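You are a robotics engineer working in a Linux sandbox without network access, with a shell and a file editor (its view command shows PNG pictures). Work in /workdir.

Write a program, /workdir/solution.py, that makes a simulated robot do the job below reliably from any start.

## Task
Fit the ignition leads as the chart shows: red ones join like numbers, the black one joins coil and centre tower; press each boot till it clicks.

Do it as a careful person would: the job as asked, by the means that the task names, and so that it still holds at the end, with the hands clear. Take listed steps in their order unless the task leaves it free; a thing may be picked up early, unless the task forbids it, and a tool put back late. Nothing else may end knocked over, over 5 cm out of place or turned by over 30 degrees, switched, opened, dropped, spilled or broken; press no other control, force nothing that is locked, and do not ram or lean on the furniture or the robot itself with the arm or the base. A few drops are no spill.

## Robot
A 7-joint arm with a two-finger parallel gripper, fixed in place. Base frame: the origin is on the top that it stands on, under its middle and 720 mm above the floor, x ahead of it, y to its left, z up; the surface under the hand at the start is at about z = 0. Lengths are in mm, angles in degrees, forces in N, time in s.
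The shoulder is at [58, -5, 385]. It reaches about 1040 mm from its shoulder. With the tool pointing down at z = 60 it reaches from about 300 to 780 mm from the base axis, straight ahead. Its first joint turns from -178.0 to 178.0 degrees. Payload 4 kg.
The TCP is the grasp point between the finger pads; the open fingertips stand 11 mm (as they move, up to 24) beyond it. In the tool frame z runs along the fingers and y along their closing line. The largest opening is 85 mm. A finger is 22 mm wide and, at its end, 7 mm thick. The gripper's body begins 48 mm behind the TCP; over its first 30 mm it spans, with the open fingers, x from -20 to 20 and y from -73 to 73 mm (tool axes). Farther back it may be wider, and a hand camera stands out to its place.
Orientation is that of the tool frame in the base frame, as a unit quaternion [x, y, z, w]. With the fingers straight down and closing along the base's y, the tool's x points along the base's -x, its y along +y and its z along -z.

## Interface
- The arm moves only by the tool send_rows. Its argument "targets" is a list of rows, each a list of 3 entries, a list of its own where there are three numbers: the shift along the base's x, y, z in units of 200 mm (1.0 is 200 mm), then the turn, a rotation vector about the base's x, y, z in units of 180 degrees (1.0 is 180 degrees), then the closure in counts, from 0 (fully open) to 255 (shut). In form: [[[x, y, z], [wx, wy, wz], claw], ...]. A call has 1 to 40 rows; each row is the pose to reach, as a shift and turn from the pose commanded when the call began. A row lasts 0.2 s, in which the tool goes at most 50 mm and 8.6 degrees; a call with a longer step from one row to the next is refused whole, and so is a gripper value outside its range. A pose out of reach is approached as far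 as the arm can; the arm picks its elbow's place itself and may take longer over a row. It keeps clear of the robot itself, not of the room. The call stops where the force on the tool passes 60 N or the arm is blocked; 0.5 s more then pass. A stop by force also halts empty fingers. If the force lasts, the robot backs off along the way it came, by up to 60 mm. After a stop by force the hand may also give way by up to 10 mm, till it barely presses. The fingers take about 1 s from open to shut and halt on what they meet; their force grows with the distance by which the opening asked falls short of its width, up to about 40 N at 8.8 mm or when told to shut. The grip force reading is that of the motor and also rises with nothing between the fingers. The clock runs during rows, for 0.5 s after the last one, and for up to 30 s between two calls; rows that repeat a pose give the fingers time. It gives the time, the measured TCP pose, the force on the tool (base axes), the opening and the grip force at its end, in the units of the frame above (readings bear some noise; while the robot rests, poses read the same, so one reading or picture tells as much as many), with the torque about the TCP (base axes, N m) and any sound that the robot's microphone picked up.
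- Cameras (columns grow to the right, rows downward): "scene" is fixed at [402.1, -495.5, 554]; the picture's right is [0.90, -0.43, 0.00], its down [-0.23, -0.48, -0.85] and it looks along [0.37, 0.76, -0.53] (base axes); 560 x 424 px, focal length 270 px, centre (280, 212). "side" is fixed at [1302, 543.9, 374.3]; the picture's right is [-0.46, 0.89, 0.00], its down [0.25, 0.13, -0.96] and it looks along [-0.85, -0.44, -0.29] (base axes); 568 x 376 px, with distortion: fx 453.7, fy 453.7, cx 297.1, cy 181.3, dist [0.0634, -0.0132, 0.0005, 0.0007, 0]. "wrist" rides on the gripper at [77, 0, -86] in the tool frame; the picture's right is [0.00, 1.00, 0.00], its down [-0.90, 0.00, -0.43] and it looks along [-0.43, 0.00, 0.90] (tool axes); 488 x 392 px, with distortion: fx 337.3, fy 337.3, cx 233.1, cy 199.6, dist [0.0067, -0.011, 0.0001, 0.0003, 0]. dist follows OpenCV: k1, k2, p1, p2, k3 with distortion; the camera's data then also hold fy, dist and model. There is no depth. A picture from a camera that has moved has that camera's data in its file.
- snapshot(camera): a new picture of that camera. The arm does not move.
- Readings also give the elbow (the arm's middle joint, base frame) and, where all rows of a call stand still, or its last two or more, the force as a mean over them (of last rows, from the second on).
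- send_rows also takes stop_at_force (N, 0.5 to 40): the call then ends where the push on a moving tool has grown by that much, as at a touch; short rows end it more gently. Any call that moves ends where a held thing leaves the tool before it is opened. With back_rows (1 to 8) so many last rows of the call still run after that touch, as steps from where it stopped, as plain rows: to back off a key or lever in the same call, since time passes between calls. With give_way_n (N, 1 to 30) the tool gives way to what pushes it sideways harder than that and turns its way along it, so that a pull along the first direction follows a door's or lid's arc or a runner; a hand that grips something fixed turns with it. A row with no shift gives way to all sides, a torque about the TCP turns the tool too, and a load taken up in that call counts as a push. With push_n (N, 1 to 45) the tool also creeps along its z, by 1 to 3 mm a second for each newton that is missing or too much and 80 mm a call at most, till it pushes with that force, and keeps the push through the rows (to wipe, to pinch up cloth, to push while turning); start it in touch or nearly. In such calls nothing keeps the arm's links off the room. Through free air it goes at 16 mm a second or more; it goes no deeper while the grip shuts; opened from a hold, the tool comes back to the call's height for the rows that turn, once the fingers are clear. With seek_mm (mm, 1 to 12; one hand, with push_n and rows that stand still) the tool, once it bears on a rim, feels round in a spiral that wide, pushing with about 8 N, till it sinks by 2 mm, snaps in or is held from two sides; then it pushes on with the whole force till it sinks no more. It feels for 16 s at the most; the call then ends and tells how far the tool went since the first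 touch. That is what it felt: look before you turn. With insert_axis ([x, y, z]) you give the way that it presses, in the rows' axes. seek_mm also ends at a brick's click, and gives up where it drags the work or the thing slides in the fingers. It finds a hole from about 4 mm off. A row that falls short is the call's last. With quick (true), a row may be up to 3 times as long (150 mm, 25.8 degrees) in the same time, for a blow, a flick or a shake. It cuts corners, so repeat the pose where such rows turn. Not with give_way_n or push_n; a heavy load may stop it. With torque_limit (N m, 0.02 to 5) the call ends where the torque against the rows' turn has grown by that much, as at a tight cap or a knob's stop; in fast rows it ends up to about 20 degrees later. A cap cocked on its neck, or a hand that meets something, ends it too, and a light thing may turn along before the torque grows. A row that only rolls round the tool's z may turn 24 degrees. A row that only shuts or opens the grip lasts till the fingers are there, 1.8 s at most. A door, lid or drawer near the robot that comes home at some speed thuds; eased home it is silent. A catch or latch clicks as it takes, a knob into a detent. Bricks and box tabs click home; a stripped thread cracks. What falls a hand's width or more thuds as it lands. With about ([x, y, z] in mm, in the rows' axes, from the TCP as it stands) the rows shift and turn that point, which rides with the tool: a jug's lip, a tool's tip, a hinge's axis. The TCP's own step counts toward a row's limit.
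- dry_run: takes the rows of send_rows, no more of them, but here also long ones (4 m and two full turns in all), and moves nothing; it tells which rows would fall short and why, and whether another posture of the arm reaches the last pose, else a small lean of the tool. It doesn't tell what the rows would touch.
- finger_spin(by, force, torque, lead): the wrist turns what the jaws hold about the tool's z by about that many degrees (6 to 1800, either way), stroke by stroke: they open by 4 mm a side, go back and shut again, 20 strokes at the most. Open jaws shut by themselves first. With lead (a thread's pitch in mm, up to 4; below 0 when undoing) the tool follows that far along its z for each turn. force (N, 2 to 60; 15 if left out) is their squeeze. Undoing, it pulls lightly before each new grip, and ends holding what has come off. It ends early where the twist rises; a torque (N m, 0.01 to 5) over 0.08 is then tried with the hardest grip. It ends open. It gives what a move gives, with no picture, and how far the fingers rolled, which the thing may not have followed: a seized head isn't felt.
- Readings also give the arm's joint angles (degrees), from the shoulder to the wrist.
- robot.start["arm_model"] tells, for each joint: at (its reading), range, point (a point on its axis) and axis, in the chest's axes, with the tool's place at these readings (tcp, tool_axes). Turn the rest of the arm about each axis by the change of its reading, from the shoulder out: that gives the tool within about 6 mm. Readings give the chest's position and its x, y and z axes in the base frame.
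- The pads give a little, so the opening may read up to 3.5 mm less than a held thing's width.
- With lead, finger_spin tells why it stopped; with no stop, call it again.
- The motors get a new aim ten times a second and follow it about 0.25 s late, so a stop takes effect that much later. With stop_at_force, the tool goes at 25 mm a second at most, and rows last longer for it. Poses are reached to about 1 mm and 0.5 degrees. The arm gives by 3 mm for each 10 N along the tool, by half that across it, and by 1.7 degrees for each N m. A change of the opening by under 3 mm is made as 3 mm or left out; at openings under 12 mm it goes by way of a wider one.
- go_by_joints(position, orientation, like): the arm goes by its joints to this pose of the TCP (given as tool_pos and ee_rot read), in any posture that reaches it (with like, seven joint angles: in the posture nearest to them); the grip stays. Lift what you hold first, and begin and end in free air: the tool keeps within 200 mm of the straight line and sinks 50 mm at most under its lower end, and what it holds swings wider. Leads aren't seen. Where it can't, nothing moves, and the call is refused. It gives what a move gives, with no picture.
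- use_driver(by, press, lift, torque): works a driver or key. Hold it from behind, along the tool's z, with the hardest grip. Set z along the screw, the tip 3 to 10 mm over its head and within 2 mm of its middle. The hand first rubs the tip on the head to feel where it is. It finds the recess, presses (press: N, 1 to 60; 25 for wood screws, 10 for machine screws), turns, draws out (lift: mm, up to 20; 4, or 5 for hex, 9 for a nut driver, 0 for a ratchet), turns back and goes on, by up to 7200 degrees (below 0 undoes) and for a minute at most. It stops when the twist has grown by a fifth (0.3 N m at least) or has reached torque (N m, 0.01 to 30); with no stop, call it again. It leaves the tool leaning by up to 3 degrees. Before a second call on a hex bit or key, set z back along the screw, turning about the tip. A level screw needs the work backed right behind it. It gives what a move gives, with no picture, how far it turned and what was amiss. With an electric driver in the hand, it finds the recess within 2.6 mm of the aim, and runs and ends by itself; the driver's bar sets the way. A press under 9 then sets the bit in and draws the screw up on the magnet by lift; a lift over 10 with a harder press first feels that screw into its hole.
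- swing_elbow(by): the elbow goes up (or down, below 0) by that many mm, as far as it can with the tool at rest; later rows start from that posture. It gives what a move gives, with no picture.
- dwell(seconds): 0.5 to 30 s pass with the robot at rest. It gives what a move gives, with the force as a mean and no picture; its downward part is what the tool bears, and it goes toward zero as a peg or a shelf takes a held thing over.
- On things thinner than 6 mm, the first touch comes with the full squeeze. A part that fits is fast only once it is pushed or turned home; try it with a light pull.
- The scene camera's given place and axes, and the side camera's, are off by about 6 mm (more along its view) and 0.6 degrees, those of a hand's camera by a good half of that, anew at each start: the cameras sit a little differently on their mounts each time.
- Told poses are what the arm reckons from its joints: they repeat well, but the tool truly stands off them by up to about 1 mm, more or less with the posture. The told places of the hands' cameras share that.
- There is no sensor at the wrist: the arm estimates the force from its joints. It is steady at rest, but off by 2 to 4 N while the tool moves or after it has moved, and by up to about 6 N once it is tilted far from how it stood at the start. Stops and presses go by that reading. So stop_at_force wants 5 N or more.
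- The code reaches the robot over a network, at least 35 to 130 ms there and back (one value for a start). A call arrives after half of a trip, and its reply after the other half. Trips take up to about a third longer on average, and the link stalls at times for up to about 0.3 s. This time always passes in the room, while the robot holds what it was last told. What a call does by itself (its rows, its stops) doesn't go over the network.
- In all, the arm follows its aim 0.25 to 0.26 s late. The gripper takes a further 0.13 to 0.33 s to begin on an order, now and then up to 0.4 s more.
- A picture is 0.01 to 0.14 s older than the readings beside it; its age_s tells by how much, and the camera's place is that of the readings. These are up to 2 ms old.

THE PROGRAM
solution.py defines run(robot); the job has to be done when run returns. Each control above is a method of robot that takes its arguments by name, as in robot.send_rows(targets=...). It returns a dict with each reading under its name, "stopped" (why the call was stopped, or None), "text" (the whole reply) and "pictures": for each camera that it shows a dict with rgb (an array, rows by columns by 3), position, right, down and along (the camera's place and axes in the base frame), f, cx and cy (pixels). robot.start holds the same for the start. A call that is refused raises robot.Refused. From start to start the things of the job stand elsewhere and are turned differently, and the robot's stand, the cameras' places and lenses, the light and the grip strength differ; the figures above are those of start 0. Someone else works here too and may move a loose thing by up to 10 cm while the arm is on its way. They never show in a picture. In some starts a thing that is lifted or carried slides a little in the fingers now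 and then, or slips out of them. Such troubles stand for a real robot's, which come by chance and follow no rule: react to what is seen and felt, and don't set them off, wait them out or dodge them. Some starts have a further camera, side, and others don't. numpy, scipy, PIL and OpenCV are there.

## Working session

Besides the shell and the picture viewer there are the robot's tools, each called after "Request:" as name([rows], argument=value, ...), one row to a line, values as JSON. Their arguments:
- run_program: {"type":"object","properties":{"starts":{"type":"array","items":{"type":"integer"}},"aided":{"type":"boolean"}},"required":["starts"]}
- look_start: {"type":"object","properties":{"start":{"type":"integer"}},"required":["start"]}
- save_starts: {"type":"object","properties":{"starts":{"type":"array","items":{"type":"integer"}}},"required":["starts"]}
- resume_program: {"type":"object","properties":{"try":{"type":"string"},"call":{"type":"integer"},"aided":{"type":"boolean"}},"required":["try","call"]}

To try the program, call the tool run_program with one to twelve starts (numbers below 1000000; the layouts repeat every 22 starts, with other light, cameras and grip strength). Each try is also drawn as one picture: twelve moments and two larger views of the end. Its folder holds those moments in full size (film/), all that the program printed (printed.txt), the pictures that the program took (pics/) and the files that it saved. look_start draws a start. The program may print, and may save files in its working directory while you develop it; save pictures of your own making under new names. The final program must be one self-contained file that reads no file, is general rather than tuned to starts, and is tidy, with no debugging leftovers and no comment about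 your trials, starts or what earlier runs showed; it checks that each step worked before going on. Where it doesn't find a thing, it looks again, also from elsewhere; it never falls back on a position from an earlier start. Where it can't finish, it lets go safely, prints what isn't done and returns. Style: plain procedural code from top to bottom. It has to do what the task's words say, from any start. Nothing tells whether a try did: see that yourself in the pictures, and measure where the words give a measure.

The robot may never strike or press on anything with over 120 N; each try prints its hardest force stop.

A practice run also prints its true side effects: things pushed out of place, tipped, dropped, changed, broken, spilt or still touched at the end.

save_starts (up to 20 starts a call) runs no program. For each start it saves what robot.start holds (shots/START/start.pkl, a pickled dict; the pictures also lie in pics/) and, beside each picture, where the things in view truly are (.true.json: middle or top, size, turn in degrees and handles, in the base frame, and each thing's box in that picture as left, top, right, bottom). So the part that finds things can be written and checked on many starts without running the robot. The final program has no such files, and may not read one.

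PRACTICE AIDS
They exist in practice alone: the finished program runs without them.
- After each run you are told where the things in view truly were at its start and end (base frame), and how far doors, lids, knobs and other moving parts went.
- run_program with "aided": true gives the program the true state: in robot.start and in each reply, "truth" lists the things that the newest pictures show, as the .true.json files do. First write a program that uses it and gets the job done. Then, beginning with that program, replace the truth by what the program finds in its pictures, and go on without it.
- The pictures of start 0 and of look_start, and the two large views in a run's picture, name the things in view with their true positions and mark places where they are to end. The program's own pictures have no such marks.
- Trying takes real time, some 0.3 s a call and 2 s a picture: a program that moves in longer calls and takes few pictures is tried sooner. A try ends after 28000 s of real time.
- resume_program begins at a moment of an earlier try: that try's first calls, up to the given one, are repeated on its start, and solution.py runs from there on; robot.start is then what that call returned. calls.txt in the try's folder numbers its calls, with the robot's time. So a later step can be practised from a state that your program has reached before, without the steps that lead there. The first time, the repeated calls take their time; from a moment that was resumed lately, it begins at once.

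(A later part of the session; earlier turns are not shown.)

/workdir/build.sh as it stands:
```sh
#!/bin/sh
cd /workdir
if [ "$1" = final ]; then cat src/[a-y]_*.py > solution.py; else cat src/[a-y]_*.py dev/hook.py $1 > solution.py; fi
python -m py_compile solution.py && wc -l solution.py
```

```bash
cd /workdir && cat src/e_work.py
```

```text
# ---------------------------------------------------------------- moving and looking

# Places of the hand, and pairs of a camera place and what it looks at, in the board frame.
HOME = (-80, -200, 420)
SURVEY = [((130, -150, 530), (0, -100, 20)), ((-90, -20, 610), (-90, -90, 0)),
          ((-300, -150, 530), (-170, -100, 20)), ((-90, -380, 450), (-90, -90, 50))]
SECOND_SURVEY = [((120, -300, 480), (60, -60, 40)), ((-290, -300, 480), (-260, -60, 40)), ((-90, -200, 640), (-90, -40, 0))]
LABEL_VIEWS = [((20, -60, 350), (-20, -10, 0), -30), ((-10, -200, 280), (-40, 0, 40), -90), ((-200, -60, 350), (-150, -10, 0), -150)]


def steer(job, waypoints, pace):
    """Go through waypoints, feeling the way wherever the hand passes close to something rigid."""
    for waypoint in waypoints:
        centres, radii = hand_at(*trail_of((job.p, job.r), [waypoint], 10), max(job.opening, 17))
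        guard = {"stop_at_force": 20} if (room_round(job, centres) - radii).min() < 12 else {}
        if not glide(job, [waypoint], pace, **guard):
            return False
    return True


def travel(job, p, r):
    """Move through free air, rolling the hand whichever way suits the joints."""
    rooms = [follow(job.arm, job.joints, *sweep(job.p, job.r, p[None], r[None], 24, way))[1][0] for way in (0, 1)]
    return glide(job, [(p, r)], long_way=int(rooms[0] < 5 and rooms[1] > rooms[0] + 5))


def go_home(job):
    """Rise, go above the loose leads, open the hand and take up an easy posture."""
    p, r = to_base(job, HOME), yawed(job.yaw - 90) @ TOOL_DOWN
    if job.p[2] < 330:
        steer(job, [(np.r_[0.7 * job.p[:2] + 0.3 * p[:2], 350], sweep(job.p, job.r, p, r, 3)[1][0])], 0.7)
    job.opening = 85
    travel(job, p, r)
    easy = np.array([[bearing(p - (60, 0, 0)), 30, 0, 90, 0, 60, 0]])
    p0, r0 = forward(job.arm, easy)[:2]
    easy = follow(job.arm, easy, *sweep(p0, r0, p[None], r0, 10))[0][0]
    easy[6] = wrap(job.yaw - 90 - lean_and_roll(r0)[1][0])
    if np.abs(job.joints - easy).max() > 15:
        try:
            note_reply(job, job.robot.go_by_joints(position=p.tolist(), orientation=Rotation.from_matrix(r).as_quat().tolist(),
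                                                   like=easy.tolist()))
            job.p, job.r = job.at, job.at_r
        except job.robot.Refused:
            pass


def snap(job):
    return as_view(job.robot.snapshot(camera="wrist")["pictures"]["wrist"])


def look(job):
    return find_colours(job, remounted(snap(job), job.mount_error))


def aim(job, eye, target, top=-90):
    """Point the hand camera at a place on the board, from as near to `eye` as the arm easily gets."""
    eye, target = to_base(job, eye), to_base(job, target)
    inward, turned = grid(np.arange(-180, 241, 30), (0, -25, 25, -50, 50)).T
    eyes = eye - np.outer(inward, unit(np.r_[eye[:2] - (60, 0), 0]))
    targets = target - np.outer(inward / 4, unit(np.r_[target[:2] - (60, 0), 0]))
    p, r = camera_pose(job, eyes, targets, yawed(job.yaw + top + turned)[..., 0])
    cost = path_cost(job, NO_CABLES, job.joints, (job.p, job.r), [(p, r)], 85, 20)[0]
    k = np.argmin(np.abs(inward) + 3 * np.abs(turned) + 40 * cost)
    glide(job, [(p[k], r[k])])


def survey(job, places):
    views = []
    for place in places:
        aim(job, *place)
        views.append(look(job))
    return views


def places_round(point):
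    """Camera places that show a point on the board from three sides, clear of the fingers."""
    u, v, z = np.clip(point, (-520, -330, 0), (380, 160, 150))
    return [((u + du, v + dv, 470), (u, v + 50, z)) for du, dv in ((-120, -90), (0, -240), (120, -90))]


def find_board(job):
    """Find the board, and measure it and the hand camera. False if it can't be found."""
    views = [as_view(picture) for picture in job.robot.start["pictures"].values()]
    shift(job, UP * (HOME[2] - job.p[2]))
    for attempt in range(3):
        score, *place = search_board(views)
        if score > 0.6:
            place_board(job, *place)
            go_home(job)
            raw = []
            for place in LABEL_VIEWS + SURVEY:
                aim(job, *place)
                raw.append(snap(job))
            if calibrate(job, raw):
                read_light(job, [remounted(view, job.mount_error) for view in raw])
                return True
        for angle in (-70, -35, 0, 35, 70):
            travel(job, yawed(angle) @ (400 + 60 * attempt, 0, 500), yawed(angle) @ TOOL_DOWN)
            views.append(snap(job))
    return False


# ---------------------------------------------------------------- taking a boot

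def side_views(job, cables, boot):
    """From in front of a boot, swing the hand round it to each side as far as is free, and look."""
    front, views = (job.p, job.r), []
    for side in (-1, 1):
        angles = np.array((28, 20, 12))
        swings = turn(np.outer(np.radians(side * angles), boot.axis))
        p, r = boot.mouth + swings @ (front[0] - boot.mouth), swings @ front[1]
        cost = path_cost(job, cables, job.joints, front, [(p, r)], job.opening, 5)[0] - angles / 8
        k = cost.argmin()
        if cost[k] < 2 and steer(job, [(p[k], r[k])], 0.8):
            views.append(look(job))
        steer(job, [front], 0.8)
    return views


def free_side(job, views, boot):
    """The level direction, square to a boot, in which least lies beside it."""
    sides = np.outer((-1, 1), across(boot.axis)[0])
    back, out, down = grid(np.arange(5, 45, 5), (13, 16, 20, 26, 32), (0, 4)).T
    clutter = []
    for side in sides:
        points = boot.mouth - np.outer(back, boot.axis) + np.outer(out, side) - np.outer(down, UP)
        taken = np.maximum(*[thickness(views, colour, points) for colour in CABLE]) > 0
        clutter.append(((taken | (room_round(job, points) < 2)) / out).sum())
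    return sides[np.argmin(clutter)]


def look_closely(job, scene, grasp):
    """Go in front of the chosen boot, measure it from near and correct the grasp. False if it isn't there."""
    boot, job.opening = grasp.boot, grasp.opening
    far, near = way_in(grasp.p, grasp.r, grasp.inward)[:2]
    if not (glide(job, [far], long_way=grasp.long_way) and steer(job, [near], 0.6)):
        return False
    views = side_views(job, cables_beside(scene, boot), boot) + [look(job)]
    views += scene.views if len(views) < 2 else []
    starts = boot.mouth + 5 * np.r_[np.zeros((2, 3)), np.eye(3), -np.eye(3)]
    mouths, axes, _ = fit_boots(views, boot.colour, starts, np.tile(boot.axis, (len(starts), 1)), 2.0, 4.0)
    mouths, axes, scores = fit_boots(views, boot.colour, mouths, axes, 0.9, 1.2)
    k = scores.argmax()
    if scores[k] < 0.45 or norm(mouths[k] - boot.mouth) > 25 or axes[k] @ boot.axis < 0.8:
        return False
    boot.mouth, boot.axis, boot.score = mouths[k], axes[k], scores[k]
    rest_on_bench(boot)
    grasp.inward = unit(grasp.inward - (grasp.inward @ boot.axis) * boot.axis)
    grasp.r = grip_frame(boot.axis, grasp.inward, np.array(grasp.slant))
    grasp.p = boot.mouth - grasp.r @ grasp.mouth
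    grasp.opening = min(OPENINGS, key=lambda opening: finger_cost(views, grasp.p, grasp.r, grasp.inward, opening))
    grasp.free_side = free_side(job, views, boot)
    return True


def holding(job):
    return 14.5 < job.reply["width"] < 19.5


def draw_aside(job, grasp):
    """With a finger resting on a lead that lies alongside, push the boot clear of that lead."""
    start = job.at - grasp.inward
    nudge(job, start)
    set_fingers(job, 20)
    glide(job, [(start + 22 * grasp.free_side, job.r)], 0.12, stop_at_force=12)
    moved = ((job.at - start) @ grasp.free_side) * grasp.free_side
    grasp.p, grasp.boot.mouth = grasp.p + moved, grasp.boot.mouth + moved


def take(job, grasp):
    """Close the fingers on the boot, and note how it lies in them. False if they didn't get it."""
    if grasp.opening != job.opening:
        set_fingers(job, grasp.opening)
    if not steer(job, [(grasp.p - 20 * grasp.inward, grasp.r)], 0.5):
        return False
    lag = job.p - job.at
    for attempt in range(2):
        glide(job, [(grasp.p + lag, grasp.r)], 0.15, stop_at_force=9)
        short = (grasp.p - job.at) @ grasp.inward
        if short < min(2.5, grasp.depth - 2.5):
            mouth, axis = (grasp.boot.mouth - job.at) @ job.at_r, grasp.boot.axis @ job.at_r
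            job.mouth, job.slant = mouth * (1, 0, 1), np.degrees(np.arctan2(axis[2], axis[0]))
            set_fingers(job, 0)
            return holding(job)
        if attempt or short > grasp.depth + 3:
            break
        draw_aside(job, grasp)
    return False


# ---------------------------------------------------------------- pressing it on

SEARCH = [(0, 0), (3, 0), (-3, 0), (6, 0), (-6, 0), (0, 3), (0, -3), (3, 3.5), (-3, -3.5), (3, -3.5), (-3, 3.5), (9, 0), (-9, 0)]


def nudge(job, p):
    """One short step, then stand still for a steady force reading."""
    return send(job, np.array([p] * 3), np.array([job.r] * 3))


def press(job, seat):
    """Press the boot straight down from above a terminal. Gives "home", "beside" or "stuck"."""
    steer(job, [(seat + (SEATED + 5) * UP, job.r)], 0.3)
    nudge(job, job.p + (seat - job.at) * (1, 1, 0))
    rest, side = job.force, job.p[:2]
    for step in range(16):
        nudge(job, np.r_[side, job.p[2] - (8 if step == 0 else 4)])
        push, depth = job.force - rest, seat[2] + SEATED - job.at[2]
        if job.heard and depth > 10:
            return "home"
        if push[2] > 9 and depth < 8 or depth > SEATED + 9 and push[2] < 15:
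            return "beside"
        if push[2] > 44:
            break
        if depth > 6:
            side = side + np.clip(0.15 * push[:2], -1.5, 1.5)
    return "stuck"


def fit(job, plan):
    """Carry the held boot to its terminal and press it till it clicks."""
    seat, r = seat_pose(job, plan.name, plan.heading, np.array(job.slant), job.mouth)
    if not (steer(job, way_up(job.p, job.r), 0.4) and holding(job)):
        return False
    if not steer(job, way_to_seat(job, job.p, job.r, seat, r, plan.trail if plan.hangs_free else None, plan.early), 0.6):
        return False
    ahead = yawed(job.yaw + plan.heading)
    for along, aside in SEARCH:
        if not holding(job):
            return False
        if press(job, seat + ahead @ (along, aside, 0)) == "home":
            return True
        glide(job, [(np.r_[job.at[:2], seat[2] + SEATED + 8], r)], 0.2)
    return False


def let_go(job, plan):
    """Open the fingers round the fitted boot and back away, on the side away from its cable."""
    glide(job, [(job.at + 0.5 * UP, job.r)], 0.2)
    set_fingers(job, RELEASE_OPENING)
    cable_side = np.sign(yawed(job.yaw + plan.trail)[:, 0] @ job.r[:, 1])
    steer(job, way_out(job.p, job.r, 0 if plan.lead.ends[0].on else -40 * cable_side), 0.6)


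def put_back(job, grasp):
    """Lay the boot, if it is still held, back where it was taken, and draw the open hand away."""
    if holding(job) and norm(job.p - grasp.p) > 30:
        steer(job, [(job.p + UP * 15 - 70 * unit(job.r[:, 2] * (1, 1, 0)), job.r)] + way_up(grasp.p, grasp.r), 0.5)
        glide(job, [(grasp.p + 6 * UP, grasp.r)], 0.4, stop_at_force=9)
    set_fingers(job, 30)
    steer(job, [(job.p + 30 * UP - 70 * job.r[:, 2], job.r)], 0.5)


# ---------------------------------------------------------------- the job

def next_pair(job):
    """The pair of terminals to work on: one that is half done comes first. None if none is left."""
    left = [pair for pair in PAIRS if not job.fitted >= set(pair) and job.misses[pair] < 7]
    return min(left, key=job.fitted.isdisjoint, default=None)


def plan_next(job, scene, pair):
    """A plan for one more end of this pair, or None; and the leads that it was chosen from."""
    anchor = next((name for name in pair if name in job.fitted), None)
    leads = [lead for lead in scene.leads if lead.colour == colour_for(pair[0]) and lead.ends[0].on == anchor]
    names = [name for name in pair if name != anchor and (anchor or name != "coil")]
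    return plan_fit(job, scene, leads, names) if leads else None, leads


def fit_next(job, views, pair):
    """Take a boot and press it on one terminal of the pair. False if that didn't work."""
    scene = read_scene(job, views)
    plan, leads = plan_next(job, scene, pair)
    if not plan or plan.cost > WORST_PLAN / 2 or plan.grasp.boot.score < 0.65 or job.misses[pair] > 1:
        spot = plan.grasp.boot.mouth if plan else leads[0].cable[-1] if leads and job.misses[pair] % 2 == 0 else None
        views = views + survey(job, SECOND_SURVEY if spot is None else places_round(to_board(job, spot)))
        go_home(job)
        scene = read_scene(job, views)
        plan, _ = plan_next(job, scene, pair)
    if not plan or plan.cost > WORST_PLAN:
        return False
    if look_closely(job, scene, plan.grasp) and take(job, plan.grasp) and fit(job, plan):
        job.clicked.add(plan.name)
        job.fitted.add(plan.name)
        job.failures = []
        let_go(job, plan)
        return True
    job.failures.append(plan.grasp)
    put_back(job, plan.grasp)
    return False


def run(robot):
    job = SimpleNamespace(robot=robot, arm=read_arm(robot.start), opening=85, clicked=set(), fitted=set(), failures=[],
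                          misses=dict.fromkeys(PAIRS, 0))
    note_reply(job, robot.start)
    job.p, job.r = job.at, job.at_r
    camera = as_view(robot.start["pictures"]["wrist"])
    job.camera_p, job.camera_r = job.r.T @ (camera.eye - job.p), job.r.T @ camera.axes
    if not find_board(job):
        print("Not done: the engine board wasn't found, so no lead is fitted.")
        return
    for _ in range(40):
        go_home(job)
        views = survey(job, SURVEY if next_pair(job) else SECOND_SURVEY)
        for name in job.clicked:
            bare = is_bare(job, views, name)
            if bare is not None:
                job.fitted = job.fitted - {name} if bare else job.fitted | {name}
        pair = next_pair(job)
        if not pair:
            break
        if not fit_next(job, views, pair):
            job.misses[pair] += 1
    go_home(job)
    missing = [name for pair in PAIRS for name in pair if name not in job.fitted]
    print("Not done: no boot is fitted on " + ", ".join(missing) + "." if missing else "All five leads are fitted.")
```

```bash
cd /workdir && cat src/b_board.py src/c_leads.py
```

```text
def plate_patch(job, view, image, u, v, half, step):
    """A square of the plate round a board point, as seen from straight above."""
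    offsets = np.arange(-half, half + step / 2, step)
    points = (grid(offsets, offsets, [0]) + (u, v, PLATE_TOP)).reshape(len(offsets), -1, 3)
    return sample(view, image, to_base(job, points), np.nan)


def spot_labels(job, view, reach):
    """The white number labels that a view shows within reach of their places: (index, column, row)."""
    white = view.rgb.min(2).astype(np.float32)
    step, found = 0.5, []
    for k, (u, v, half) in enumerate(LABELS):
        if hidden(job, view, to_base(job, grid([u - half, u + half], [v - half, v + half], [PLATE_TOP]))).any():
            continue
        patch = plate_patch(job, view, white, u, v, half + 3 + reach, step)
        if np.isnan(patch).any():
            continue
        a, b = np.meshgrid(*[np.arange(-half - 3, half + 3.1, step)] * 2)
        beyond = np.maximum(np.abs(a), np.abs(b)) - half
        edge = np.float32(-np.sign(beyond) * (np.abs(beyond) < 2.6))
        sides = [cv2.matchTemplate(patch, edge * (side > 0) * (np.abs(along) < half - 1) / (10 * half / step), cv2.TM_CCORR)
                 for side, along in ((a, b), (-a, b), (b, a), (-b, a))]
        score = cv2.resize(sum(sides) + 2 * np.min(sides, 0), None, fx=5, fy=5, interpolation=cv2.INTER_CUBIC)
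        i, j = np.unravel_index(score.argmax(), score.shape)
        if min(side[i // 5, j // 5] for side in sides) > 0.22 * patch.max():
            seen = (u + (i - 2) * step / 5 - reach, v + (j - 2) * step / 5 - reach, PLATE_TOP)
            found.append((k, *project(view, to_base(job, seen))[:2]))
    return found


def calibrate(job, raw_views):
    """Fit the board's place and the hand camera's mounting to the labels. False if they don't fit."""
    places = np.array([(u, v, PLATE_TOP) for u, v, _ in LABELS])

    def misses(x, spots):
        place_board(job, *x[:3])
        errors = [np.stack(project(remounted(view, x[3:]), to_base(job, places[seen[:, 0].astype(int)]), float)[:2], 1) - seen[:, 1:]
                  for view, seen in zip(raw_views, spots) if len(seen)]
        return np.concatenate([np.concatenate(errors).ravel(), x[3:] / (15, 15, 15, 25, 25, 25)])

    x = np.r_[job.origin[:2], job.yaw, np.zeros(6)]
    for reach in (18, 8, 3):
        spots = [np.array(spot_labels(job, remounted(view, x[3:]), reach), float) for view in raw_views]
        if sum(map(len, spots)) < 8:
            return False
        x = least_squares(misses, x, args=(spots,), loss="cauchy", f_scale=reach / 6).x
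        errors = np.abs(misses(x, spots)[:-6])
    job.mount_error = x[3:]
    return np.median(errors) < 0.6 and len(errors) >= 32


# ---------------------------------------------------------------- finding the leads

CABLE = {"red": 455, "black": 265}
BOOT_LENGTH = 50
SEATED = 19
BOOT_PROFILE = np.array([(2, 8.8), (8, 8.4), (15, 8.3), (22, 8.3), (29, 8.5), (34, 8.8), (39, 7.5), (44, 6.0), (49, 4.8),
                         (56, 4.0)])
EDGE_BIAS = {"red": 0.0, "black": 0.5}
NO_CABLES = cKDTree([(0, 0, 9999)])


def read_light(job, views):
    """The colour of the grey plug block, by which all pictures are balanced."""
    spots = to_base(job, grid((-304, -232, -160), np.arange(-20, 21, 5), [42]))
    job.grey = np.nanmedian(np.concatenate([sample(v, v.rgb.astype(np.float32), spots, np.nan) for v in views]), 0)


def outline(mask, unknown):
    """Signed distance in pixels to the edge of a mask, above 0 inside, from a mask of twice the size."""
    inside = cv2.distanceTransform(np.uint8(mask), cv2.DIST_L2, 5)
    outside = cv2.distanceTransform(np.uint8(~mask), cv2.DIST_L2, 5)
    signed = np.clip(np.where(mask, inside - 0.5, 0.5 - outside), -200, 200) / 2
    return [cv2.resize(np.float32(image), None, fx=0.5, fy=0.5, interpolation=cv2.INTER_AREA) for image in (signed, ~unknown)]


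def wide_parts(mask, radius):
    """The parts of a mask that a disc of this radius fits into."""
    cores = cv2.distanceTransform(np.uint8(mask), cv2.DIST_L2, 5) > radius
    return cv2.distanceTransform(np.uint8(~cores), cv2.DIST_L2, 5) < radius + 8


def finger_tip(opening):
    """How far the fingertips stand beyond the TCP."""
    return 23.3 - 12.3 * (opening / 85) ** 2.5


def finger_mask(job, view, shape):
    """Where the robot's own fingers are, in a picture of twice the size."""
    mask, half = np.zeros(shape, np.uint8), max(job.opening, 17) / 2
    for side in (-1, 1):
        corners = np.concatenate([grid((-13, 13), side * np.array((half - 2.5, half + 9.5)), [finger_tip(2 * half) + 2]),
                                  grid((-20, 20), side * np.array((half - 4.5, half + 33.5)), [-40])])
        pixels = np.stack(project(view, job.at + corners @ job.at_r.T)[:2], 1)
        cv2.fillConvexPoly(mask, cv2.convexHull(np.int32(2 * pixels)), 1)
    return mask > 0


def find_colours(job, view):
    """Give a view its maps of red and black: distance to the edge, whether it can tell, and the board's depth."""
    height, width = view.rgb.shape[:2]
    cols, rows = np.meshgrid(np.arange(width), np.arange(height))
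    rays = np.stack([(cols - view.centre[0]) / view.focal[0], (rows - view.centre[1]) / view.focal[1], np.ones(cols.shape)], -1) @ view.axes.T
    depth = board_depth(job, view.eye, rays)
    behind = to_board(job, view.eye + rays * depth[..., None])[..., :2]
    parts = [cv2.dilate(np.uint8(norm(behind - TERMINALS[name][:2]) < 50), np.ones((5, 5))) for name in ("centre tower", "coil")]
    balanced = np.stack(channels(view, 0.5), -1) / np.float32(job.grey + 4)
    r, g, b, on_cap, on_coil = [cv2.resize(image, None, fx=2, fy=2) for image in (*cv2.split(balanced), *parts)]
    bright, dim = np.maximum(np.maximum(r, g), b), np.minimum(np.minimum(r, g), b)
    red = r / np.maximum(g, b) > 1.7 + 0.8 * on_cap
    fingers = finger_mask(job, view, red.shape)
    black = (3 * bright - 2 * dim < 0.85) & ~red & ~fingers
    under_red = cv2.dilate(np.uint8(red), np.ones((7, 7))) > 0
    dark_ground = wide_parts(black, 44) | black & (on_coil > 0)
    view.maps = {"red": cv2.merge(outline(red & ~fingers, fingers) + [depth]),
                 "black": cv2.merge(outline(black, fingers | under_red & ~black | dark_ground) + [depth])}
    return view


def measure(view, colour, points):
    """How deep inside that colour points appear (mm, below 0 outside), and whether the view can tell."""
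    cols, rows, depth = project(view, points)
    signed, known, board = np.moveaxis(lookup(view.maps[colour], cols, rows), -1, 0)
    return (signed + EDGE_BIAS[colour]) * depth / view.focal[0], (known > 0.99) & (depth > 60) & (depth < board + 4)


def thickness(views, colour, points):
    """The radius of lead that all views allow round points; -99 where fewer than two can tell."""
    least, count = np.full(len(points), 99, np.float32), np.zeros(len(points), int)
    left = np.arange(len(points))
    for view in views:
        inside, known = measure(view, colour, points[left])
        least[left] = np.minimum(least[left], np.where(known, inside, 99))
        count[left] += known
        left = left[least[left] > -8]
    return np.where(count >= 2, least, -99)


def carve(job, views, colour):
    """Points over the bench that lie in leads of a colour, with the thickness there."""
    points = to_base(job, grid(np.arange(-560, 440, 8), np.arange(-400, 200, 8), np.arange(-92, 380, 8)))
    points = points[thickness(views, colour, points) > -6]
    points = points[room_round(job, points, for_hand=False) > -4]
    points = (points[:, None] + grid(*[(-8 / 3, 0, 8 / 3)] * 3)).reshape(-1, 3)
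    thick = thickness(views, colour, points)
    return points[thick > 0.5], thick[thick > 0.5]


def distance_to(p, boxes, cylinders):
    room = np.full(p.shape[:-1], 999, np.float32)
    x, y, z = np.float32(np.moveaxis(p, -1, 0))
    gaps = [[np.maximum(a - c, c - b) for a, b, c in zip(low, high, (x, y, z))] for low, high in boxes]
    gaps += [[np.hypot(x - x0, y - y0) - radius, np.maximum(z - high, low - z)] for x0, y0, radius, low, high in cylinders]
    for gap in gaps:
        room = np.minimum(room, np.sqrt(sum(np.maximum(g, 0) ** 2 for g in gap)) + np.minimum(np.max(gap, 0), 0))
    return room


def room_round(job, points, for_hand=True):
    """Distance from points to the bench, the board and the robot's stand; for the hand also to
    the fitted boots, the space of the chart and the wall behind it."""
    p = to_board(job, points)
    posts = [(u, v, 9, 0, z + 20) if for_hand and name in job.fitted else (u, v, 4.5, 0, z)
             for name, (u, v, z) in TERMINALS.items()]
    room = np.minimum(distance_to(p, BOXES, CYLINDERS + posts), distance_to(points, STAND_BOXES, STAND_CYLINDERS))
    if not for_hand:
        return np.minimum(room, np.maximum(p[..., 2], -240 - p[..., 1]))
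    chart = np.minimum(np.maximum((75 + 0.5 * p[..., 2] - p[..., 1]) * 0.89, p[..., 2] - 275), 320 - p[..., 1])
    return np.minimum(np.minimum(room, chart), np.maximum(p[..., 2], -310 - p[..., 1]))


def boot_score(views, colour, mouth, axis, blur, least_views=2):
    """How well the outlines of boots fit the views, 1 at best. The axis points out of the mouth."""
    total, count = 0, 0
    back, radius = BOOT_PROFILE[:, :1], BOOT_PROFILE[:, 1:]
    for view in views:
        ray = unit(mouth - 20 * axis - view.eye)
        side = unit(np.cross(axis, ray))
        ahead = np.cross(side, axis) * -np.sign((axis * ray).sum(-1, keepdims=True))
        spine = mouth[:, None] - back * axis[:, None]
        rim = [mouth + 8.3 * (np.cos(a) * ahead + np.sin(a) * side) for a in (-0.8, -0.4, 0, 0.4, 0.8)]
        edge = np.concatenate([spine + radius * side[:, None], spine - radius * side[:, None], np.stack(rim, 1)], 1)
        inside, known = measure(view, colour, np.concatenate([edge, spine[:, 1::2]], 1))
        miss = np.concatenate([inside[:, :-5], np.minimum(inside[:, -5:] - 0.7 * radius[1::2, 0], 0)], 1) / blur
        fit = 1 - np.where(miss > 0, 1, 2.5) * miss ** 2 / (miss ** 2 + np.where(miss > 0, 1, 2.5))
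        weight = known * np.r_[np.ones(20), np.full(5, 2), np.ones(5)]
        total, count = total + (weight * fit).sum(1), count + weight.sum(1)
    return total / np.maximum(count, 35 * least_views)


def climb(score, x, spread, rounds=12, tries=48):
    """Improve each row of x by random steps that get smaller. Gives the rows and their scores."""
    random = np.random.default_rng(0)
    for k in range(rounds):
        steps = random.normal(size=(tries, 1, x.shape[1])) * spread * 0.08 ** (k / rounds) * random.uniform(0.2, 1, (tries, 1, 1))
        steps[0] = 0
        scores = score((x + steps).reshape(-1, x.shape[1])).reshape(tries, -1)
        x = x + steps[scores.argmax(0), 0]
    return x, scores.max(0)


def fit_boots(views, colour, mouths, axes, blur, spread=3.0):
    def score(x):
        axis = unit(x[:, 3:])
        return boot_score(views, colour, x[:, :3] + 20 * axis, axis, blur)

    x, scores = climb(score, np.c_[mouths - 20 * axes, axes], np.repeat((spread, spread / 18), 3), rounds=16)
    return x[:, :3] + 20 * unit(x[:, 3:]), unit(x[:, 3:]), scores


def best_apart(mouths, axes, scores, count):
    """Indices of the best boots that are not the same boot twice."""
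    kept = []
    middles = mouths - 20 * axes
    for k in np.argsort(-scores)[:3000]:
        if all(norm(middles[k] - middles[j]) > (16 if axes[k] @ axes[j] > 0.7 else 0) for j in kept):
            kept.append(k)
            if len(kept) == count:
                break
    return kept


def find_boots(job, views, colour, points, thick):
    """Boots of a colour among carved points, best first."""
    order = np.argsort(-thick)[:np.count_nonzero(thick > 5.3)]
    seeds = points[order[rank_in_cell(points[order] // 7) == 0][:1500]]
    k = np.arange(240) + 0.5
    ways = np.stack([np.cos(2.39996 * k), np.sin(2.39996 * k), 0 * k], 1) * np.sqrt(1 - (k / 120 - 1) ** 2)[:, None] + np.outer(k / 120 - 1, UP)
    axes, mouths = np.tile(ways, (len(seeds), 1)), (seeds[:, None] + 17 * ways).reshape(-1, 3)
    for back, least in ((46, -1.5), (5, 1.5), (30, 2.5)):
        keep = thickness(views, colour, mouths - back * axes) > least
        mouths, axes = mouths[keep], axes[keep]
    if not len(mouths):
        return []
    scores = [boot_score(views, colour, mouths[k:k + 5000], axes[k:k + 5000], 3.0) for k in range(0, len(mouths), 5000)]
    keep = best_apart(mouths, axes, np.concatenate(scores), 40 if colour == "red" else 24)
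    mouths, axes, _ = fit_boots(views, colour, mouths[keep], axes[keep], 2.5, 5.0)
    mouths, axes, scores = fit_boots(views, colour, mouths, axes, 1.5, 2.0)
    boots = []
    for k in np.argsort(-scores):
        middle = mouths[k] - 18 * axes[k]
        if scores[k] > 0.4 and all(norm(middle - b.mouth + 18 * b.axis) > 14 for b in boots):
            boots.append(SimpleNamespace(colour=colour, mouth=mouths[k], axis=axes[k], score=scores[k], on=None))
            rest_on_bench(boots[-1])
    return boots


def rest_on_bench(boot):
    """Correct a boot that seems to be sunk a little into the bench."""
    ends = np.array([boot.mouth, boot.mouth - 34 * boot.axis])
    sunk = 8.5 * norm(boot.axis[:2]) - ends[:, 2]
    if 0 < sunk.max() < 7:
        ends[:, 2] += sunk if abs(boot.axis[2]) < 0.1 else sunk.max()
        boot.mouth, boot.axis = ends[0], unit(ends[0] - ends[1])


def rank_in_cell(cells):
    """For each row, how many rows before it are the same."""
    keys = cells @ 211.0 ** np.arange(cells.shape[1])
    order = np.argsort(keys, kind="stable")
    ranks = np.empty(len(keys), int)
    ranks[order] = np.arange(len(keys)) - np.searchsorted(keys[order], keys[order])
    return ranks


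def trace(job, views, boot, ends, others=NO_CABLES):
    """Follow the cable from a boot for its known length, shunning the cables of other leads.
    Gives a cost and a path to each of the ends, and last those of the best way to anywhere."""
    steps = round(CABLE[boot.colour] / 10)
    bends = np.array([(0, 0)] + [(size * np.cos(a), size * np.sin(a)) for size, n in ((0.1, 6), (0.22, 10), (0.4, 12))
                                 for a in np.arange(n) * 2 * np.pi / n + size])
    paths, ways, costs = (boot.mouth - BOOT_LENGTH * boot.axis)[None, None], -boot.axis[None], np.zeros(1)
    found = [(np.inf, None)] * len(ends)
    for step in range(1, steps + 3):
        first, second = across(ways)
        ways = unit(ways[:, None] + bends[:, :1] * first[:, None] + bends[:, 1:] * second[:, None])
        points = paths[:, -1:] + 10 * ways
        seen = 0
        costs = costs[:, None] + 14 * norm(bends) ** 2
        for view in views:
            inside, known = measure(view, boot.colour, points)
            costs = costs + np.where(known, np.minimum(np.maximum(3.2 - inside, 0) ** 2 / 8, 3), 0.25) * 4 / len(views)
            seen = seen + known
        costs, points, ways = (costs + 0.5 * (seen < 2)).ravel(), points.reshape(-1, 3), ways.reshape(-1, 3)
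        order = np.argsort(costs)
        order = order[rank_in_cell(np.c_[points[order] // 4, ways[order] // 0.25]) == 0]
        keep = order[np.argsort(costs[order] + 1.5 * rank_in_cell(points[order] // 24))[:260]]
        paths, ways = np.concatenate([paths[keep // len(bends)], points[keep, None]], 1), ways[keep]
        costs = (costs[keep] + np.clip(-3 - room_round(job, points[keep], for_hand=False), 0, 10)
                 + 4 * (others.query(points[keep], distance_upper_bound=9)[0] < 9))
        for k, end in enumerate(ends if step >= steps - 3 else ()):
            total = (costs + (norm(paths[:, -1] - end.mouth + BOOT_LENGTH * end.axis) / 5) ** 2 + 10 * (1 - ways @ end.axis)
                     + 2 * (step - CABLE[boot.colour] / 10) ** 2)
            if total.min() < found[k][0]:
                found[k] = (total.min(), paths[total.argmin()])
    return found + [(costs.min(), paths[costs.argmin(), :-2])]


def centred(views, colour, cable):
    """A traced cable, moved onto the middle of what the views show."""
    aside, rise = grid(np.arange(-6, 6.1, 0.75), np.arange(-10, 10.1, 1)).T
    first, second = across(unit(np.gradient(cable, axis=0)))
    points = cable[:, None] + aside[:, None] * first[:, None] + rise[:, None] * second[:, None]
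    costs = 0.002 * (aside ** 2 + rise ** 2)
    for view in views:
        inside, known = measure(view, colour, points)
        costs = costs + np.where(known, np.minimum(np.maximum(4.5 - inside, 0) ** 2, 16), 1)
    return points[np.arange(len(cable)), costs.argmin(1)]


def colour_for(name):
    return "black" if name in ("coil", "centre tower") else "red"


def boot_on(job, name):
    """The boot as it stands when pressed home on a terminal."""
    mouth = to_base(job, TERMINALS[name]) - SEATED * UP
    return SimpleNamespace(colour=colour_for(name), mouth=mouth, axis=-UP, score=0.8, on=name)


def is_bare(job, views, name):
    """Whether the views show a terminal bare (True) or with its boot on (False); None if they don't tell."""
    points = to_base(job, TERMINALS[name]) + np.outer((5, 10, 15), UP)
    bare, covered = 0, 0
    for view in views:
        (red, known), (black, _) = measure(view, "red", points), measure(view, "black", points)
        own = red if colour_for(name) == "red" else black
        bare, covered = bare + (known & (np.maximum(red, black) < -3)).sum(), covered + (known & (own > 3)).sum()
    return True if bare >= max(3, covered / 2) else False if covered >= 5 and not bare else None


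def best_links(links, count):
    """The cheapest choice of so many links (cost, ends, path) that share no end; each one short costs 400."""
    best = (400 * count, [])
    for k, link in enumerate(links if count else ()):
        if link[0] * count < best[0]:
            cost, rest = best_links([other for other in links[k + 1:] if not set(other[1]) & set(link[1])], count - 1)
            best = min(best, (link[0] + cost, [link] + rest), key=lambda choice: choice[0])
    return best


def find_leads(job, views, colour, boots):
    """Pair loose boots with each other, and with fitted boots whose other end is loose, by their cables."""
    open_pairs = [pair for pair in PAIRS if colour_for(pair[0]) == colour and not job.fitted >= set(pair)]
    ends = [boot_on(job, name) for pair in open_pairs for name in pair if name in job.fitted] + boots
    traces = [trace(job, views, end, ends) for end in ends]
    links = []
    for i, end in enumerate(ends):
        if end.on or end.score > 0.6 and traces[i][-1][0] < 200:
            links.append((-100 if end.on else 380 - 100 * end.score, [i], traces[i][-1][1]))
        for j in range(i + 1, len(ends)):
            (cost, path), (other, _) = sorted([traces[i][j], traces[j][i]], key=lambda way: way[0])
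            cost += 0.1 * min(other, 300) + 150 * (1.8 - end.score - ends[j].score)
            if cost < 300 and not ends[j].on:
                links.append((cost - 400 * bool(end.on), [i, j], path if path is traces[i][j][1] else path[::-1]))
    leads = [SimpleNamespace(colour=colour, ends=[ends[i] for i in chosen], cable=centred(views, colour, path), cost=cost)
             for cost, chosen, path in best_links(sorted(links, key=lambda link: link[0]), len(open_pairs))[1]]
    whole = [lead.cable for lead in leads if len(lead.ends) == 2]
    for lead in leads:
        if whole and len(lead.ends) == 1:
            lead.cable = centred(views, colour, trace(job, views, lead.ends[0], [], cKDTree(np.concatenate(whole)))[-1][1])
    return leads


def read_scene(job, views):
    """The leads that are not yet fitted at both ends, and the points of all leads that stand high."""
    leads, high = [], [np.full((1, 3), 9999.0)]
    standing = np.array([boot_on(job, name).mouth + 20 * UP for name in job.fitted] + [(0, 0, 9999)])
    for colour in CABLE:
        points, thick = carve(job, views, colour)
        high.append(points[(points[:, 2] > 40) & (thick > 1.5)][::2])
        boots = [boot for boot in find_boots(job, views, colour, points, thick)
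                 if norm(standing - boot.mouth + 20 * boot.axis).min() > 25]
        leads += find_leads(job, views, colour, boots[:14])
    return SimpleNamespace(views=views, leads=leads, high=np.concatenate(high))
```

```bash
cd /workdir && cat src/d_plan.py; cat dev/hook.py; ./build.sh
```

```text
# ---------------------------------------------------------------- planning a grasp and a fit

# A boot is held with the fingers leaning toward its mouth, so that the cable passes the hand.
# Each lean is given with how much it is disliked.
SLANTS = {45: 0, 35: 1, 55: 1.5, 25: 2, 15: 4}
OPENINGS = (30, 26, 23)
RELEASE_OPENING = 24
CARRY_HEIGHT = 138
# Board angles: the way the hand faces at a terminal, and the way the short lead is swung so
# that its free end comes to rest against the red leads over the plugs.
HEADINGS = np.arange(0, 181, 10.0)
TRAILS = (-165, -145)
TAIL_REACH = 380
WORST_PLAN = 90


def stacked(items, *keys):
    return [np.array([getattr(item, key) for item in items]) for key in keys]


def bearing(v):
    return np.degrees(np.arctan2(v[..., 1], v[..., 0]))


def hand_at(p, r, opening):
    """Centres and radii of spheres that stand for the hand at poses; the fingers come first."""
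    half, tip = opening / 2, finger_tip(opening)
    finger = [(x, half + 3.5, tip - 3.5, 3.5) for x in (-8, 0, 8)] + [(x, half + 4.5, tip - 10, 4.5) for x in (-7, 7)]
    finger += [(x, half + 7, tip - back, 7) for x in (-4, 4) for back in (18, 30)]
    finger += [(0, half + 16, -25, 16), (0, 40 + opening / 7, -48, 20), (0, 45 + opening / 12, -70, 20), (55, 22, -148, 28)]
    body = [(0, 0, -66, 22), (-44, 0, -99, 22), (50, 0, -100, 18), (80, 0, -95, 25)] + [(0, 0, z, 44) for z in range(-115, -330, -50)]
    spheres = np.array([(x, side * y, z, radius) for x, y, z, radius in finger for side in (-1, 1)] + body)
    return p[..., None, :] + np.swapaxes(r @ spheres[:, :3].T, -1, -2), spheres[:, 3]


def hand_cost(job, cables, p, r, opening, margin=0.0):
    """What it costs to put the hand at poses: much for nearing rigid things, less for brushing cables."""
    centres, radii = hand_at(p, r, opening)
    rigid = np.maximum(0, margin + 0.35 * radii - (room_round(job, centres) - radii)) / (0.35 * radii + margin + 1)
    soft = np.maximum(0, 8 - (cables.query(centres, distance_upper_bound=55)[0] - radii)) / (8 + radii)
    return 60 * rigid.max(-1) ** 2 + 10 * soft.max(-1) ** 2 + 0.7 * (soft ** 2).sum(-1)


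def finger_cost(views, p, r, inward, opening):
    """What it costs to bring the fingertips down round a boot, by the leads that are seen in their way."""
    centres, radii = hand_at(p - np.multiply.outer((0, 9), inward), r, opening)
    tips = centres[..., :10, :]
    thick = np.maximum(*[thickness(views, colour, tips.reshape(-1, 3)) for colour in CABLE]).reshape(tips.shape[:-1])
    return 0.3 * np.clip(thick + radii[:10] + 2, 0, 8).max((0, -1)) ** 2 + (30 - opening) / 5


def trail_of(start, waypoints, step, long_way=0):
    """Poses through waypoints, so close that no part of the hand moves by much more than a step."""
    legs = []
    for (p0, r0), (p1, r1) in zip([start] + waypoints, waypoints):
        way = long_way and not legs
        length = np.max(norm(p1 - p0) + 120 * (5 if way else norm(turn_between(r0, r1))))
        legs.append(sweep(p0, r0, p1, r1, int(length / step) + 1, way))
    return [np.concatenate(part) for part in zip(*legs)]


def path_cost(job, cables, joints, start, waypoints, opening, margin, long_way=0):
    """Cost of going through waypoints, from the room for the hand, the arm and its joints; and the last postures."""
    ps, rs = trail_of(start, waypoints, 14 + 2 * margin, long_way)
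    joints, room, links = follow(job.arm, joints, ps[::-2][::-1], rs[::-2][::-1])
    arm = np.maximum(0, 70 - cables.query(links, distance_upper_bound=70)[0]).max((0, 2)) / 70
    low = np.maximum(0, 75 - room_round(job, links[:, :, 1:])).max((0, 2)) / 20
    hand = hand_cost(job, cables, ps, rs, opening, margin).max(0)
    return hand + 12 * arm ** 2 + 10 * low ** 2 + (np.maximum(0, 16 - room) / 4) ** 2 + 40 * (room < 2), joints


def grip_frame(axis, inward, slant):
    """Tool orientation for a boot: the fingers come along `inward`, leaning toward the mouth by `slant`."""
    c, s = np.cos(np.radians(slant))[..., None], np.sin(np.radians(slant))[..., None]
    x, z = c * axis - s * inward, s * axis + c * inward
    return np.stack([x, np.cross(z, x), z], -1)


def held_mouth(slant, depth):
    """Where a boot's mouth lies in the tool frame when the fingers' corners reach that far past its axis."""
    c, s = np.cos(np.radians(slant)), np.sin(np.radians(slant))
    along = 22 + (np.minimum(depth * c / s, (22 - depth * s) / c) - depth * s / c) / 2
    return np.stack([-11 + depth * s + along * c, 0 * c, 23 - depth * c + along * s], -1)


def line_of(lead):
    """Points along a whole lead, boots included."""
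    cable = [lead.cable[:-1] + t * np.diff(lead.cable, axis=0) for t in (0, 0.5)]
    return np.concatenate(cable + [end.mouth - np.outer(np.arange(5, 50, 5), end.axis) for end in lead.ends])


def cables_apart_from(scene, points):
    return cKDTree(scene.high[cKDTree(points).query(scene.high)[0] > 16])


def cables_beside(scene, boot):
    return cables_apart_from(scene, boot.mouth - np.outer(np.arange(0, 70, 5), boot.axis))


def lies_on(upper, lower):
    """Whether one lead lies across another, from 0 to 1, by their heights round the crossing."""
    lines = line_of(upper), line_of(lower)
    gaps = norm(lines[0][:, None, :2] - lines[1][:, :2])
    if upper is lower or gaps.min() > 6:
        return 0
    crossing = lines[0][gaps.min(1).argmin(), :2]
    heights = [np.average(line[:, 2], weights=(1e-3 + (gap > 12)) * np.exp(-(norm(line[:, :2] - crossing) / 70) ** 2))
               for line, gap in zip(lines, (gaps.min(1), gaps.min(0)))]
    return ramp(heights[0] - heights[1], -2, 3)


def way_in(p, r, inward):
    return [(p - 150 * r[..., 2] + 50 * UP, r), (p - 80 * r[..., 2], r), (p - 20 * inward, r), (p, r)]


def way_up(p, r):
    return [(p + UP * np.clip(110 - p[..., 2:], 30, 85), r)]


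def way_to_seat(job, p, r, seat, seat_r, trail=None, early=0):
    """From above a grasp to above a terminal, by way of the front. With `trail`, a lead that hangs
    free is swung to that side; the hand then rolls round its boot, early or while standing it upright."""
    over = seat + UP * (CARRY_HEIGHT + 32 - np.minimum(seat[..., 2:], 132))
    before = over - 60 * unit(seat_r[..., 2] * (1, 1, 0))
    stage = to_board(job, 0.6 * before + 0.4 * p)
    stage[..., 1] = np.minimum(stage[..., 1], -130)
    if trail is None:
        return [(to_base(job, stage), sweep(p, r, before, seat_r, 5)[1][2]), (before, seat_r), (over, seat_r)]
    stage[..., 2] = before[..., 2] + 30
    hinge = np.cross(UP, yawed(job.yaw + trail)[..., 0])
    roll = wrap(job.yaw + trail - bearing(seat_r[..., 2]))
    return [(before + t * (to_base(job, stage) - before),
             turn(np.asarray(t ** (1 - 0.7 * early))[..., None] * np.pi / 4 * hinge) @ yawed(t ** (1 + early) * roll) @ seat_r)
            for t in (1, 0.7, 0.3, 0)] + [(over, seat_r)]


def way_out(seat, r, aside=0):
    back = seat - 55 * unit(r[..., 2] + 0.4 * unit(r[..., 2] * (1, 1, 0)))
    return [(back, r), (back - 70 * r[..., 2] + aside * r[..., 1] + 20 * UP, r)]


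def seat_pose(job, name, heading, slant, mouth):
    """Tool pose with the held boot pressed home; the hand comes along the heading."""
    r = grip_frame(-UP, yawed(job.yaw + heading)[..., 0], slant)
    return boot_on(job, name).mouth - apply(r, mouth), r


def list_grasps(job, scene, boot, count):
    """The best ways to set the fingers round a boot, each unlike the others."""
    roll, slant, depth = grid(np.arange(-180, 180, 12), list(SLANTS), (6.5, 4.5)).T
    first, second = across(boot.axis)
    inward = np.outer(np.sin(np.radians(roll)), first) + np.outer(np.cos(np.radians(roll)), second)
    r, mouth = grip_frame(boot.axis, inward, slant), held_mouth(slant, depth)
    p = boot.mouth - apply(r, mouth)
    fingers = np.array([finger_cost(scene.views, p, r, inward, opening) for opening in OPENINGS])
    cost = (np.array([SLANTS[s] for s in slant]) + 3 * (depth < 6) + 3 * (1 - np.cos(np.radians(roll))) * norm(boot.axis[:2])
            + 30 * np.maximum(0, r[:, 2, 2] + 0.5) + fingers.min(0) + 30 * max(0, 0.75 - boot.score))
    for failed in job.failures:
        cost += (norm(boot.mouth - failed.boot.mouth) < 15) * (5 + 10 * (r[:, :, 2] @ failed.r[:, 2] > 0.97))
    rough = cost + hand_cost(job, cables_beside(scene, boot), p, r, 28)
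    keep = []
    for k in np.argsort(rough):
        if len(keep) < count and all(slant[k] != slant[j] or abs(wrap(roll[k] - roll[j])) > 20 for j in keep):
            keep.append(k)
    return [SimpleNamespace(boot=boot, p=p[k], r=r[k], inward=inward[k], slant=slant[k], mouth=mouth[k], depth=depth[k],
                            opening=OPENINGS[fingers[:, k].argmin()], cost=cost[k]) for k in keep]


def reach_grasps(job, scene, boot, count):
    """The best grasps of a boot with the cost of getting there, either way round, and the arm's posture there."""
    grasps, cables, reached = list_grasps(job, scene, boot, 2 * count), cables_beside(scene, boot), []
    far, near, *close = way_in(*stacked(grasps, "p", "r", "inward"))
    for long_way in (0, 1):
        coming, joints = path_cost(job, cables, job.joints, (job.p, job.r), [far, near], 30, 8, long_way)
        closing, joints = path_cost(job, cables, joints, near, close, 28, 0)
        reached += [SimpleNamespace(**{**vars(grasp), "cost": grasp.cost + cost + 2 * long_way}, long_way=long_way, joints=posture)
                    for grasp, cost, posture in zip(grasps, coming + closing, joints)]
    return sorted(reached, key=lambda grasp: grasp.cost)[:count]


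def tail_cost(job, tail):
    """How awkward a place on the board is for a loose end: it should lie in front, on the bench and in reach."""
    reach = norm(to_base(job, tail)[..., :2] - (60, 0))
    beyond = [(300 - reach) / 25, (reach - 720) / 25, (-225 - tail[..., 1]) / 15, (tail[..., 1] + 130) / 35,
              (np.abs(tail[..., 0] + 90) - 300) / 25]
    return (np.maximum(0, beyond) ** 2).sum(0)


def list_seats(job, lead, grasp, name, cables):
    """Ways to stand the hand at a terminal with this grasp, costed by how the cable would then lie."""
    terminal = np.array(TERMINALS[name], float)
    far = to_board(job, next((end.mouth for end in lead.ends if end is not grasp.boot), lead.cable[-1]))
    hangs_free = lead.colour == "black" and not lead.ends[0].on
    heading, trail, early = (grid(HEADINGS, TRAILS, (0, 1)) if hangs_free else grid(HEADINGS, [bearing(far - terminal)], [0])).T
    seats, rs = seat_pose(job, name, heading, np.array(grasp.slant), grasp.mouth)
    from_hand = np.abs(wrap(trail - heading - 180))
    cost = grasp.cost + ((heading - 90) / 50) ** 2 + hand_cost(job, cables, seats - 2 * UP, rs, RELEASE_OPENING, 1)
    cost += (np.maximum(0, 64 - from_hand) / (10 if lead.ends[0].on and lead.colour == "red" else 6)) ** 2
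    if lead.ends[0].on:
        swing = wrap(trail - 90) - wrap(bearing(far - to_board(job, grasp.boot.mouth)) - 90)
        twist = wrap(lean_and_roll(rs)[1] - lean_and_roll(grasp.r)[1]) - swing
        cost += (twist / 90) ** 2
    elif not hangs_free:
        cost += tail_cost(job, terminal + TAIL_REACH * yawed(trail)[..., 0])
    return [SimpleNamespace(lead=lead, grasp=grasp, name=name, hangs_free=hangs_free, heading=heading[k], trail=trail[k],
                            early=early[k], seat=seats[k], seat_r=rs[k], cost=cost[k]) for k in range(len(cost))]


def lead_cost(scene, lead):
    """A lead that hangs over the bench's edge is taken before it can slide off. Others are best
    taken from the top of the heap, and first those that lie on the black one."""
    if lead.ends[0].on:
        return 0
    if np.count_nonzero(lead.cable[:, 2] < -12) > 3 and lead.ends[0].score > 0.7:
        return -100
    return 8 * (len(lead.ends) < 2) + sum(16 * lies_on(other, lead) - 5 * (other.colour == "black") * lies_on(lead, other)
                                          for other in scene.leads)


def plan_fit(job, scene, leads, names):
    """The cheapest way to take a loose boot of one of these leads and press it on one of these terminals."""
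    options, best = [], None
    cables = cables_apart_from(scene, np.concatenate([line_of(lead) for lead in leads]))
    for lead in leads:
        for boot in [end for end in lead.ends if not end.on]:
            for grasp in reach_grasps(job, scene, boot, 4 if len(leads) > 1 else 9):
                grasp.cost += lead_cost(scene, lead)
                options += [option for name in names for option in list_seats(job, lead, grasp, name, cables)]
    options.sort(key=lambda option: option.cost)
    for batch in [options[k:k + 60] for k in range(0, min(len(options), 900), 60)]:
        if best and batch[0].cost > best.cost:
            break
        p, r, joints = stacked([option.grasp for option in batch], "p", "r", "joints")
        seat, seat_r, trail, early, costs = stacked(batch, "seat", "seat_r", "trail", "early", "cost")
        lift = way_up(p, r)
        carry = way_to_seat(job, *lift[0], seat, seat_r, trail if batch[0].hangs_free else None, early)
        carrying, joints = path_cost(job, cables, joints, (p, r), lift + carry, 17, 2)
        leaving, _ = path_cost(job, cables, joints, (seat, seat_r), way_out(seat, seat_r), RELEASE_OPENING, 0)
        for option, cost in zip(batch, costs + carrying + leaving):
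            option.cost = cost
        best = min(batch + [best or batch[0]], key=lambda option: option.cost)
    return best


# ---- development logging
import pickle as _pk, time as _t
np.set_printoptions(suppress=True, precision=1, linewidth=200)
_LOG = []
_F = open("dev.txt", "w"); _LF = open("log.pkl", "wb")
def _say(*a): print(*a, file=_F, flush=True)
def _r(x): return np.round(np.asarray(x, float), 1)
_TRUTH = [None]
def _true_boots(job):
    return [t for t in (_TRUTH[0] or []) if "boot" in t["name"]]
def _near(job, c):
    T = _true_boots(job)
    if not T: return None
    return min(T, key=lambda t: norm(np.array(t["centre"]) - c))
def snap(job):
    o = job.robot.snapshot(camera="wrist"); p = o["pictures"]["wrist"]; _TRUTH[0] = o.get("truth")
    _LOG.append(dict(p, P=job.at, R=job.at_r, truth=o.get("truth"), t=job.reply["time_s"], opening=job.opening))
    _pk.dump(_LOG[-1], _LF); _LF.flush()
    return as_view(p)
def _wrap(name, after, before=None):
    f = globals()[name]
    def g(*a, **k):
        if before: before(*a)
        t = _t.process_time(); n = len(_LOG); out = f(*a, **k)
        job = a[0]
        try: msg = after(out, *a)
        except Exception as e: msg = "log error %r" % e
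        if msg is not None: _say("%6.1f %s [pic %d, cpu %.1f] %s" % (job.reply["time_s"], name, len(_LOG) - 1, _t.process_time() - t, msg))
        return out
    globals()[name] = g
_nr = note_reply
def note_reply(job, reply):
    ok = _nr(job, reply)
    if not ok or ("heard" in reply["text"] and not job.heard):
        _say("%6.1f   !" % reply["time_s"], reply["stopped"], [l[:200] for l in reply["text"].split("\n") if "reach" in l or "heard" in l], _r(job.force), _r(job.joints), _r(to_board(job, job.at)) if hasattr(job, "axes") else "")
    return ok
_STATES = []
def _scene(out, job, views):
    ids = [next(k for k in range(len(_LOG) - 1, -1, -1) if _LOG[k]["rgb"] is v.rgb) for v in views]
    _STATES.append(dict(kind="scene", pic=len(_LOG), n=len(views), ids=ids, fitted=set(job.fitted), leads=out.leads, high=out.high, joints=job.joints, p=job.p, r=job.r, failures=list(job.failures)))
    return "scene %d high %d" % (len([s for s in _STATES if s["kind"] == "scene"]) - 1, len(out.high)) + "".join("\n        %s %.0f " % (l.colour, l.cost) + " | ".join("%s %.2f %s z%.2f" % (e.on or "", e.score, to_board(job, e.mouth).round(), e.axis[2]) for e in l.ends) for l in out.leads)
def _dump(job, *a): _pk.dump(({k: v for k, v in vars(job).items() if k not in ("robot", "reply")}, _STATES), open("states.pkl", "wb"))
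_wrap("read_scene", _scene, _dump)
_wrap("calibrate", lambda o, job, v: "%s %s %.2f %s" % (o, job.origin, job.yaw, job.mount_error))
_wrap("plan_fit", lambda o, job, *a: "None" if not o else "%s mouth %s slant %d roll %.0f depth %.1f open %d head %d trail %d e%d long %d grasp %.1f cost %.1f" % (o.name, to_board(job, o.grasp.boot.mouth).round(), o.grasp.slant, np.degrees(np.arcsin(o.grasp.r[2, 1])), o.grasp.depth, o.grasp.opening, o.heading, o.trail, o.early, o.grasp.long_way, o.grasp.cost, o.cost))
_WAS = [None]
def _close(o, job, scene, grasp):
    b = grasp.boot; c = b.mouth - 25 * b.axis; t = _near(job, c)
    return "%s score %.2f moved %s open %d" % (o, b.score, _r(b.mouth - _WAS[0]), grasp.opening) + (" err %s tilt %.0f true %d" % (_r(c - t["centre"]), np.degrees(np.arccos(abs(b.axis[2]))), t["tilt"]) if t else "")
_wrap("look_closely", _close, lambda job, scene, grasp: _WAS.__setitem__(0, grasp.boot.mouth.copy()))
def _held(job, where):
    snap(job)
    t = _near(job, job.at); a = np.radians(job.slant); c = job.mouth - 25 * np.array([np.cos(a), 0, np.sin(a)])
    _STATES.append(dict(kind="held", where=where, pic=len(_LOG) - 1, mouth=job.mouth, slant=job.slant))
    return " w %.1f" % job.reply["width"] + (" true-model centre %s tilt %d" % (_r((np.array(t["centre"]) - job.at) @ job.at_r - c), t["tilt"]) if t else "")
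_wrap("take", lambda o, job, g: "%s w %.1f miss %s held %s %.1f" % (o, job.reply["width"], _r((job.at - g.p) @ g.r), _r(getattr(job, "mouth", 0)), getattr(job, "slant", 0)))
_NUDGES = []
_nu = nudge
def nudge(job, p):
    out = _nu(job, p); _NUDGES.append((job.at.copy(), job.force.copy(), job.heard)); return out
def _pre_press(job, seat):
    _NUDGES.clear(); _say("%6.1f   above [pic %d]" % (job.reply["time_s"], len(_LOG)), _held(job, "above"))
_wrap("press", lambda o, job, s: "%s " % o + " ".join("%.1f:%d,%d,%d%s" % (s[2] + SEATED - p[2], *(f - _NUDGES[0][1]), "*" * h) for p, f, h in _NUDGES[1:]), _pre_press)
_wrap("put_back", lambda o, *a: "")
_wrap("draw_aside", lambda o, job, g: "%s" % _r(g.free_side @ job.axes))
_wrap("is_bare", lambda o, job, v, name: "%s %s" % (name, o) if o is not False else None)
_JOB = []
_fb = find_board
def find_board(job):
    _JOB.append(job); return _fb(job)
_run = run
def run(robot):
    try: _run(robot)
    finally:
        job = _JOB[0]
        _dump(job)
        print("fitted", len(job.fitted), "misses", sum(job.misses.values()), "time", job.reply["time_s"])
1335 solution.py
```

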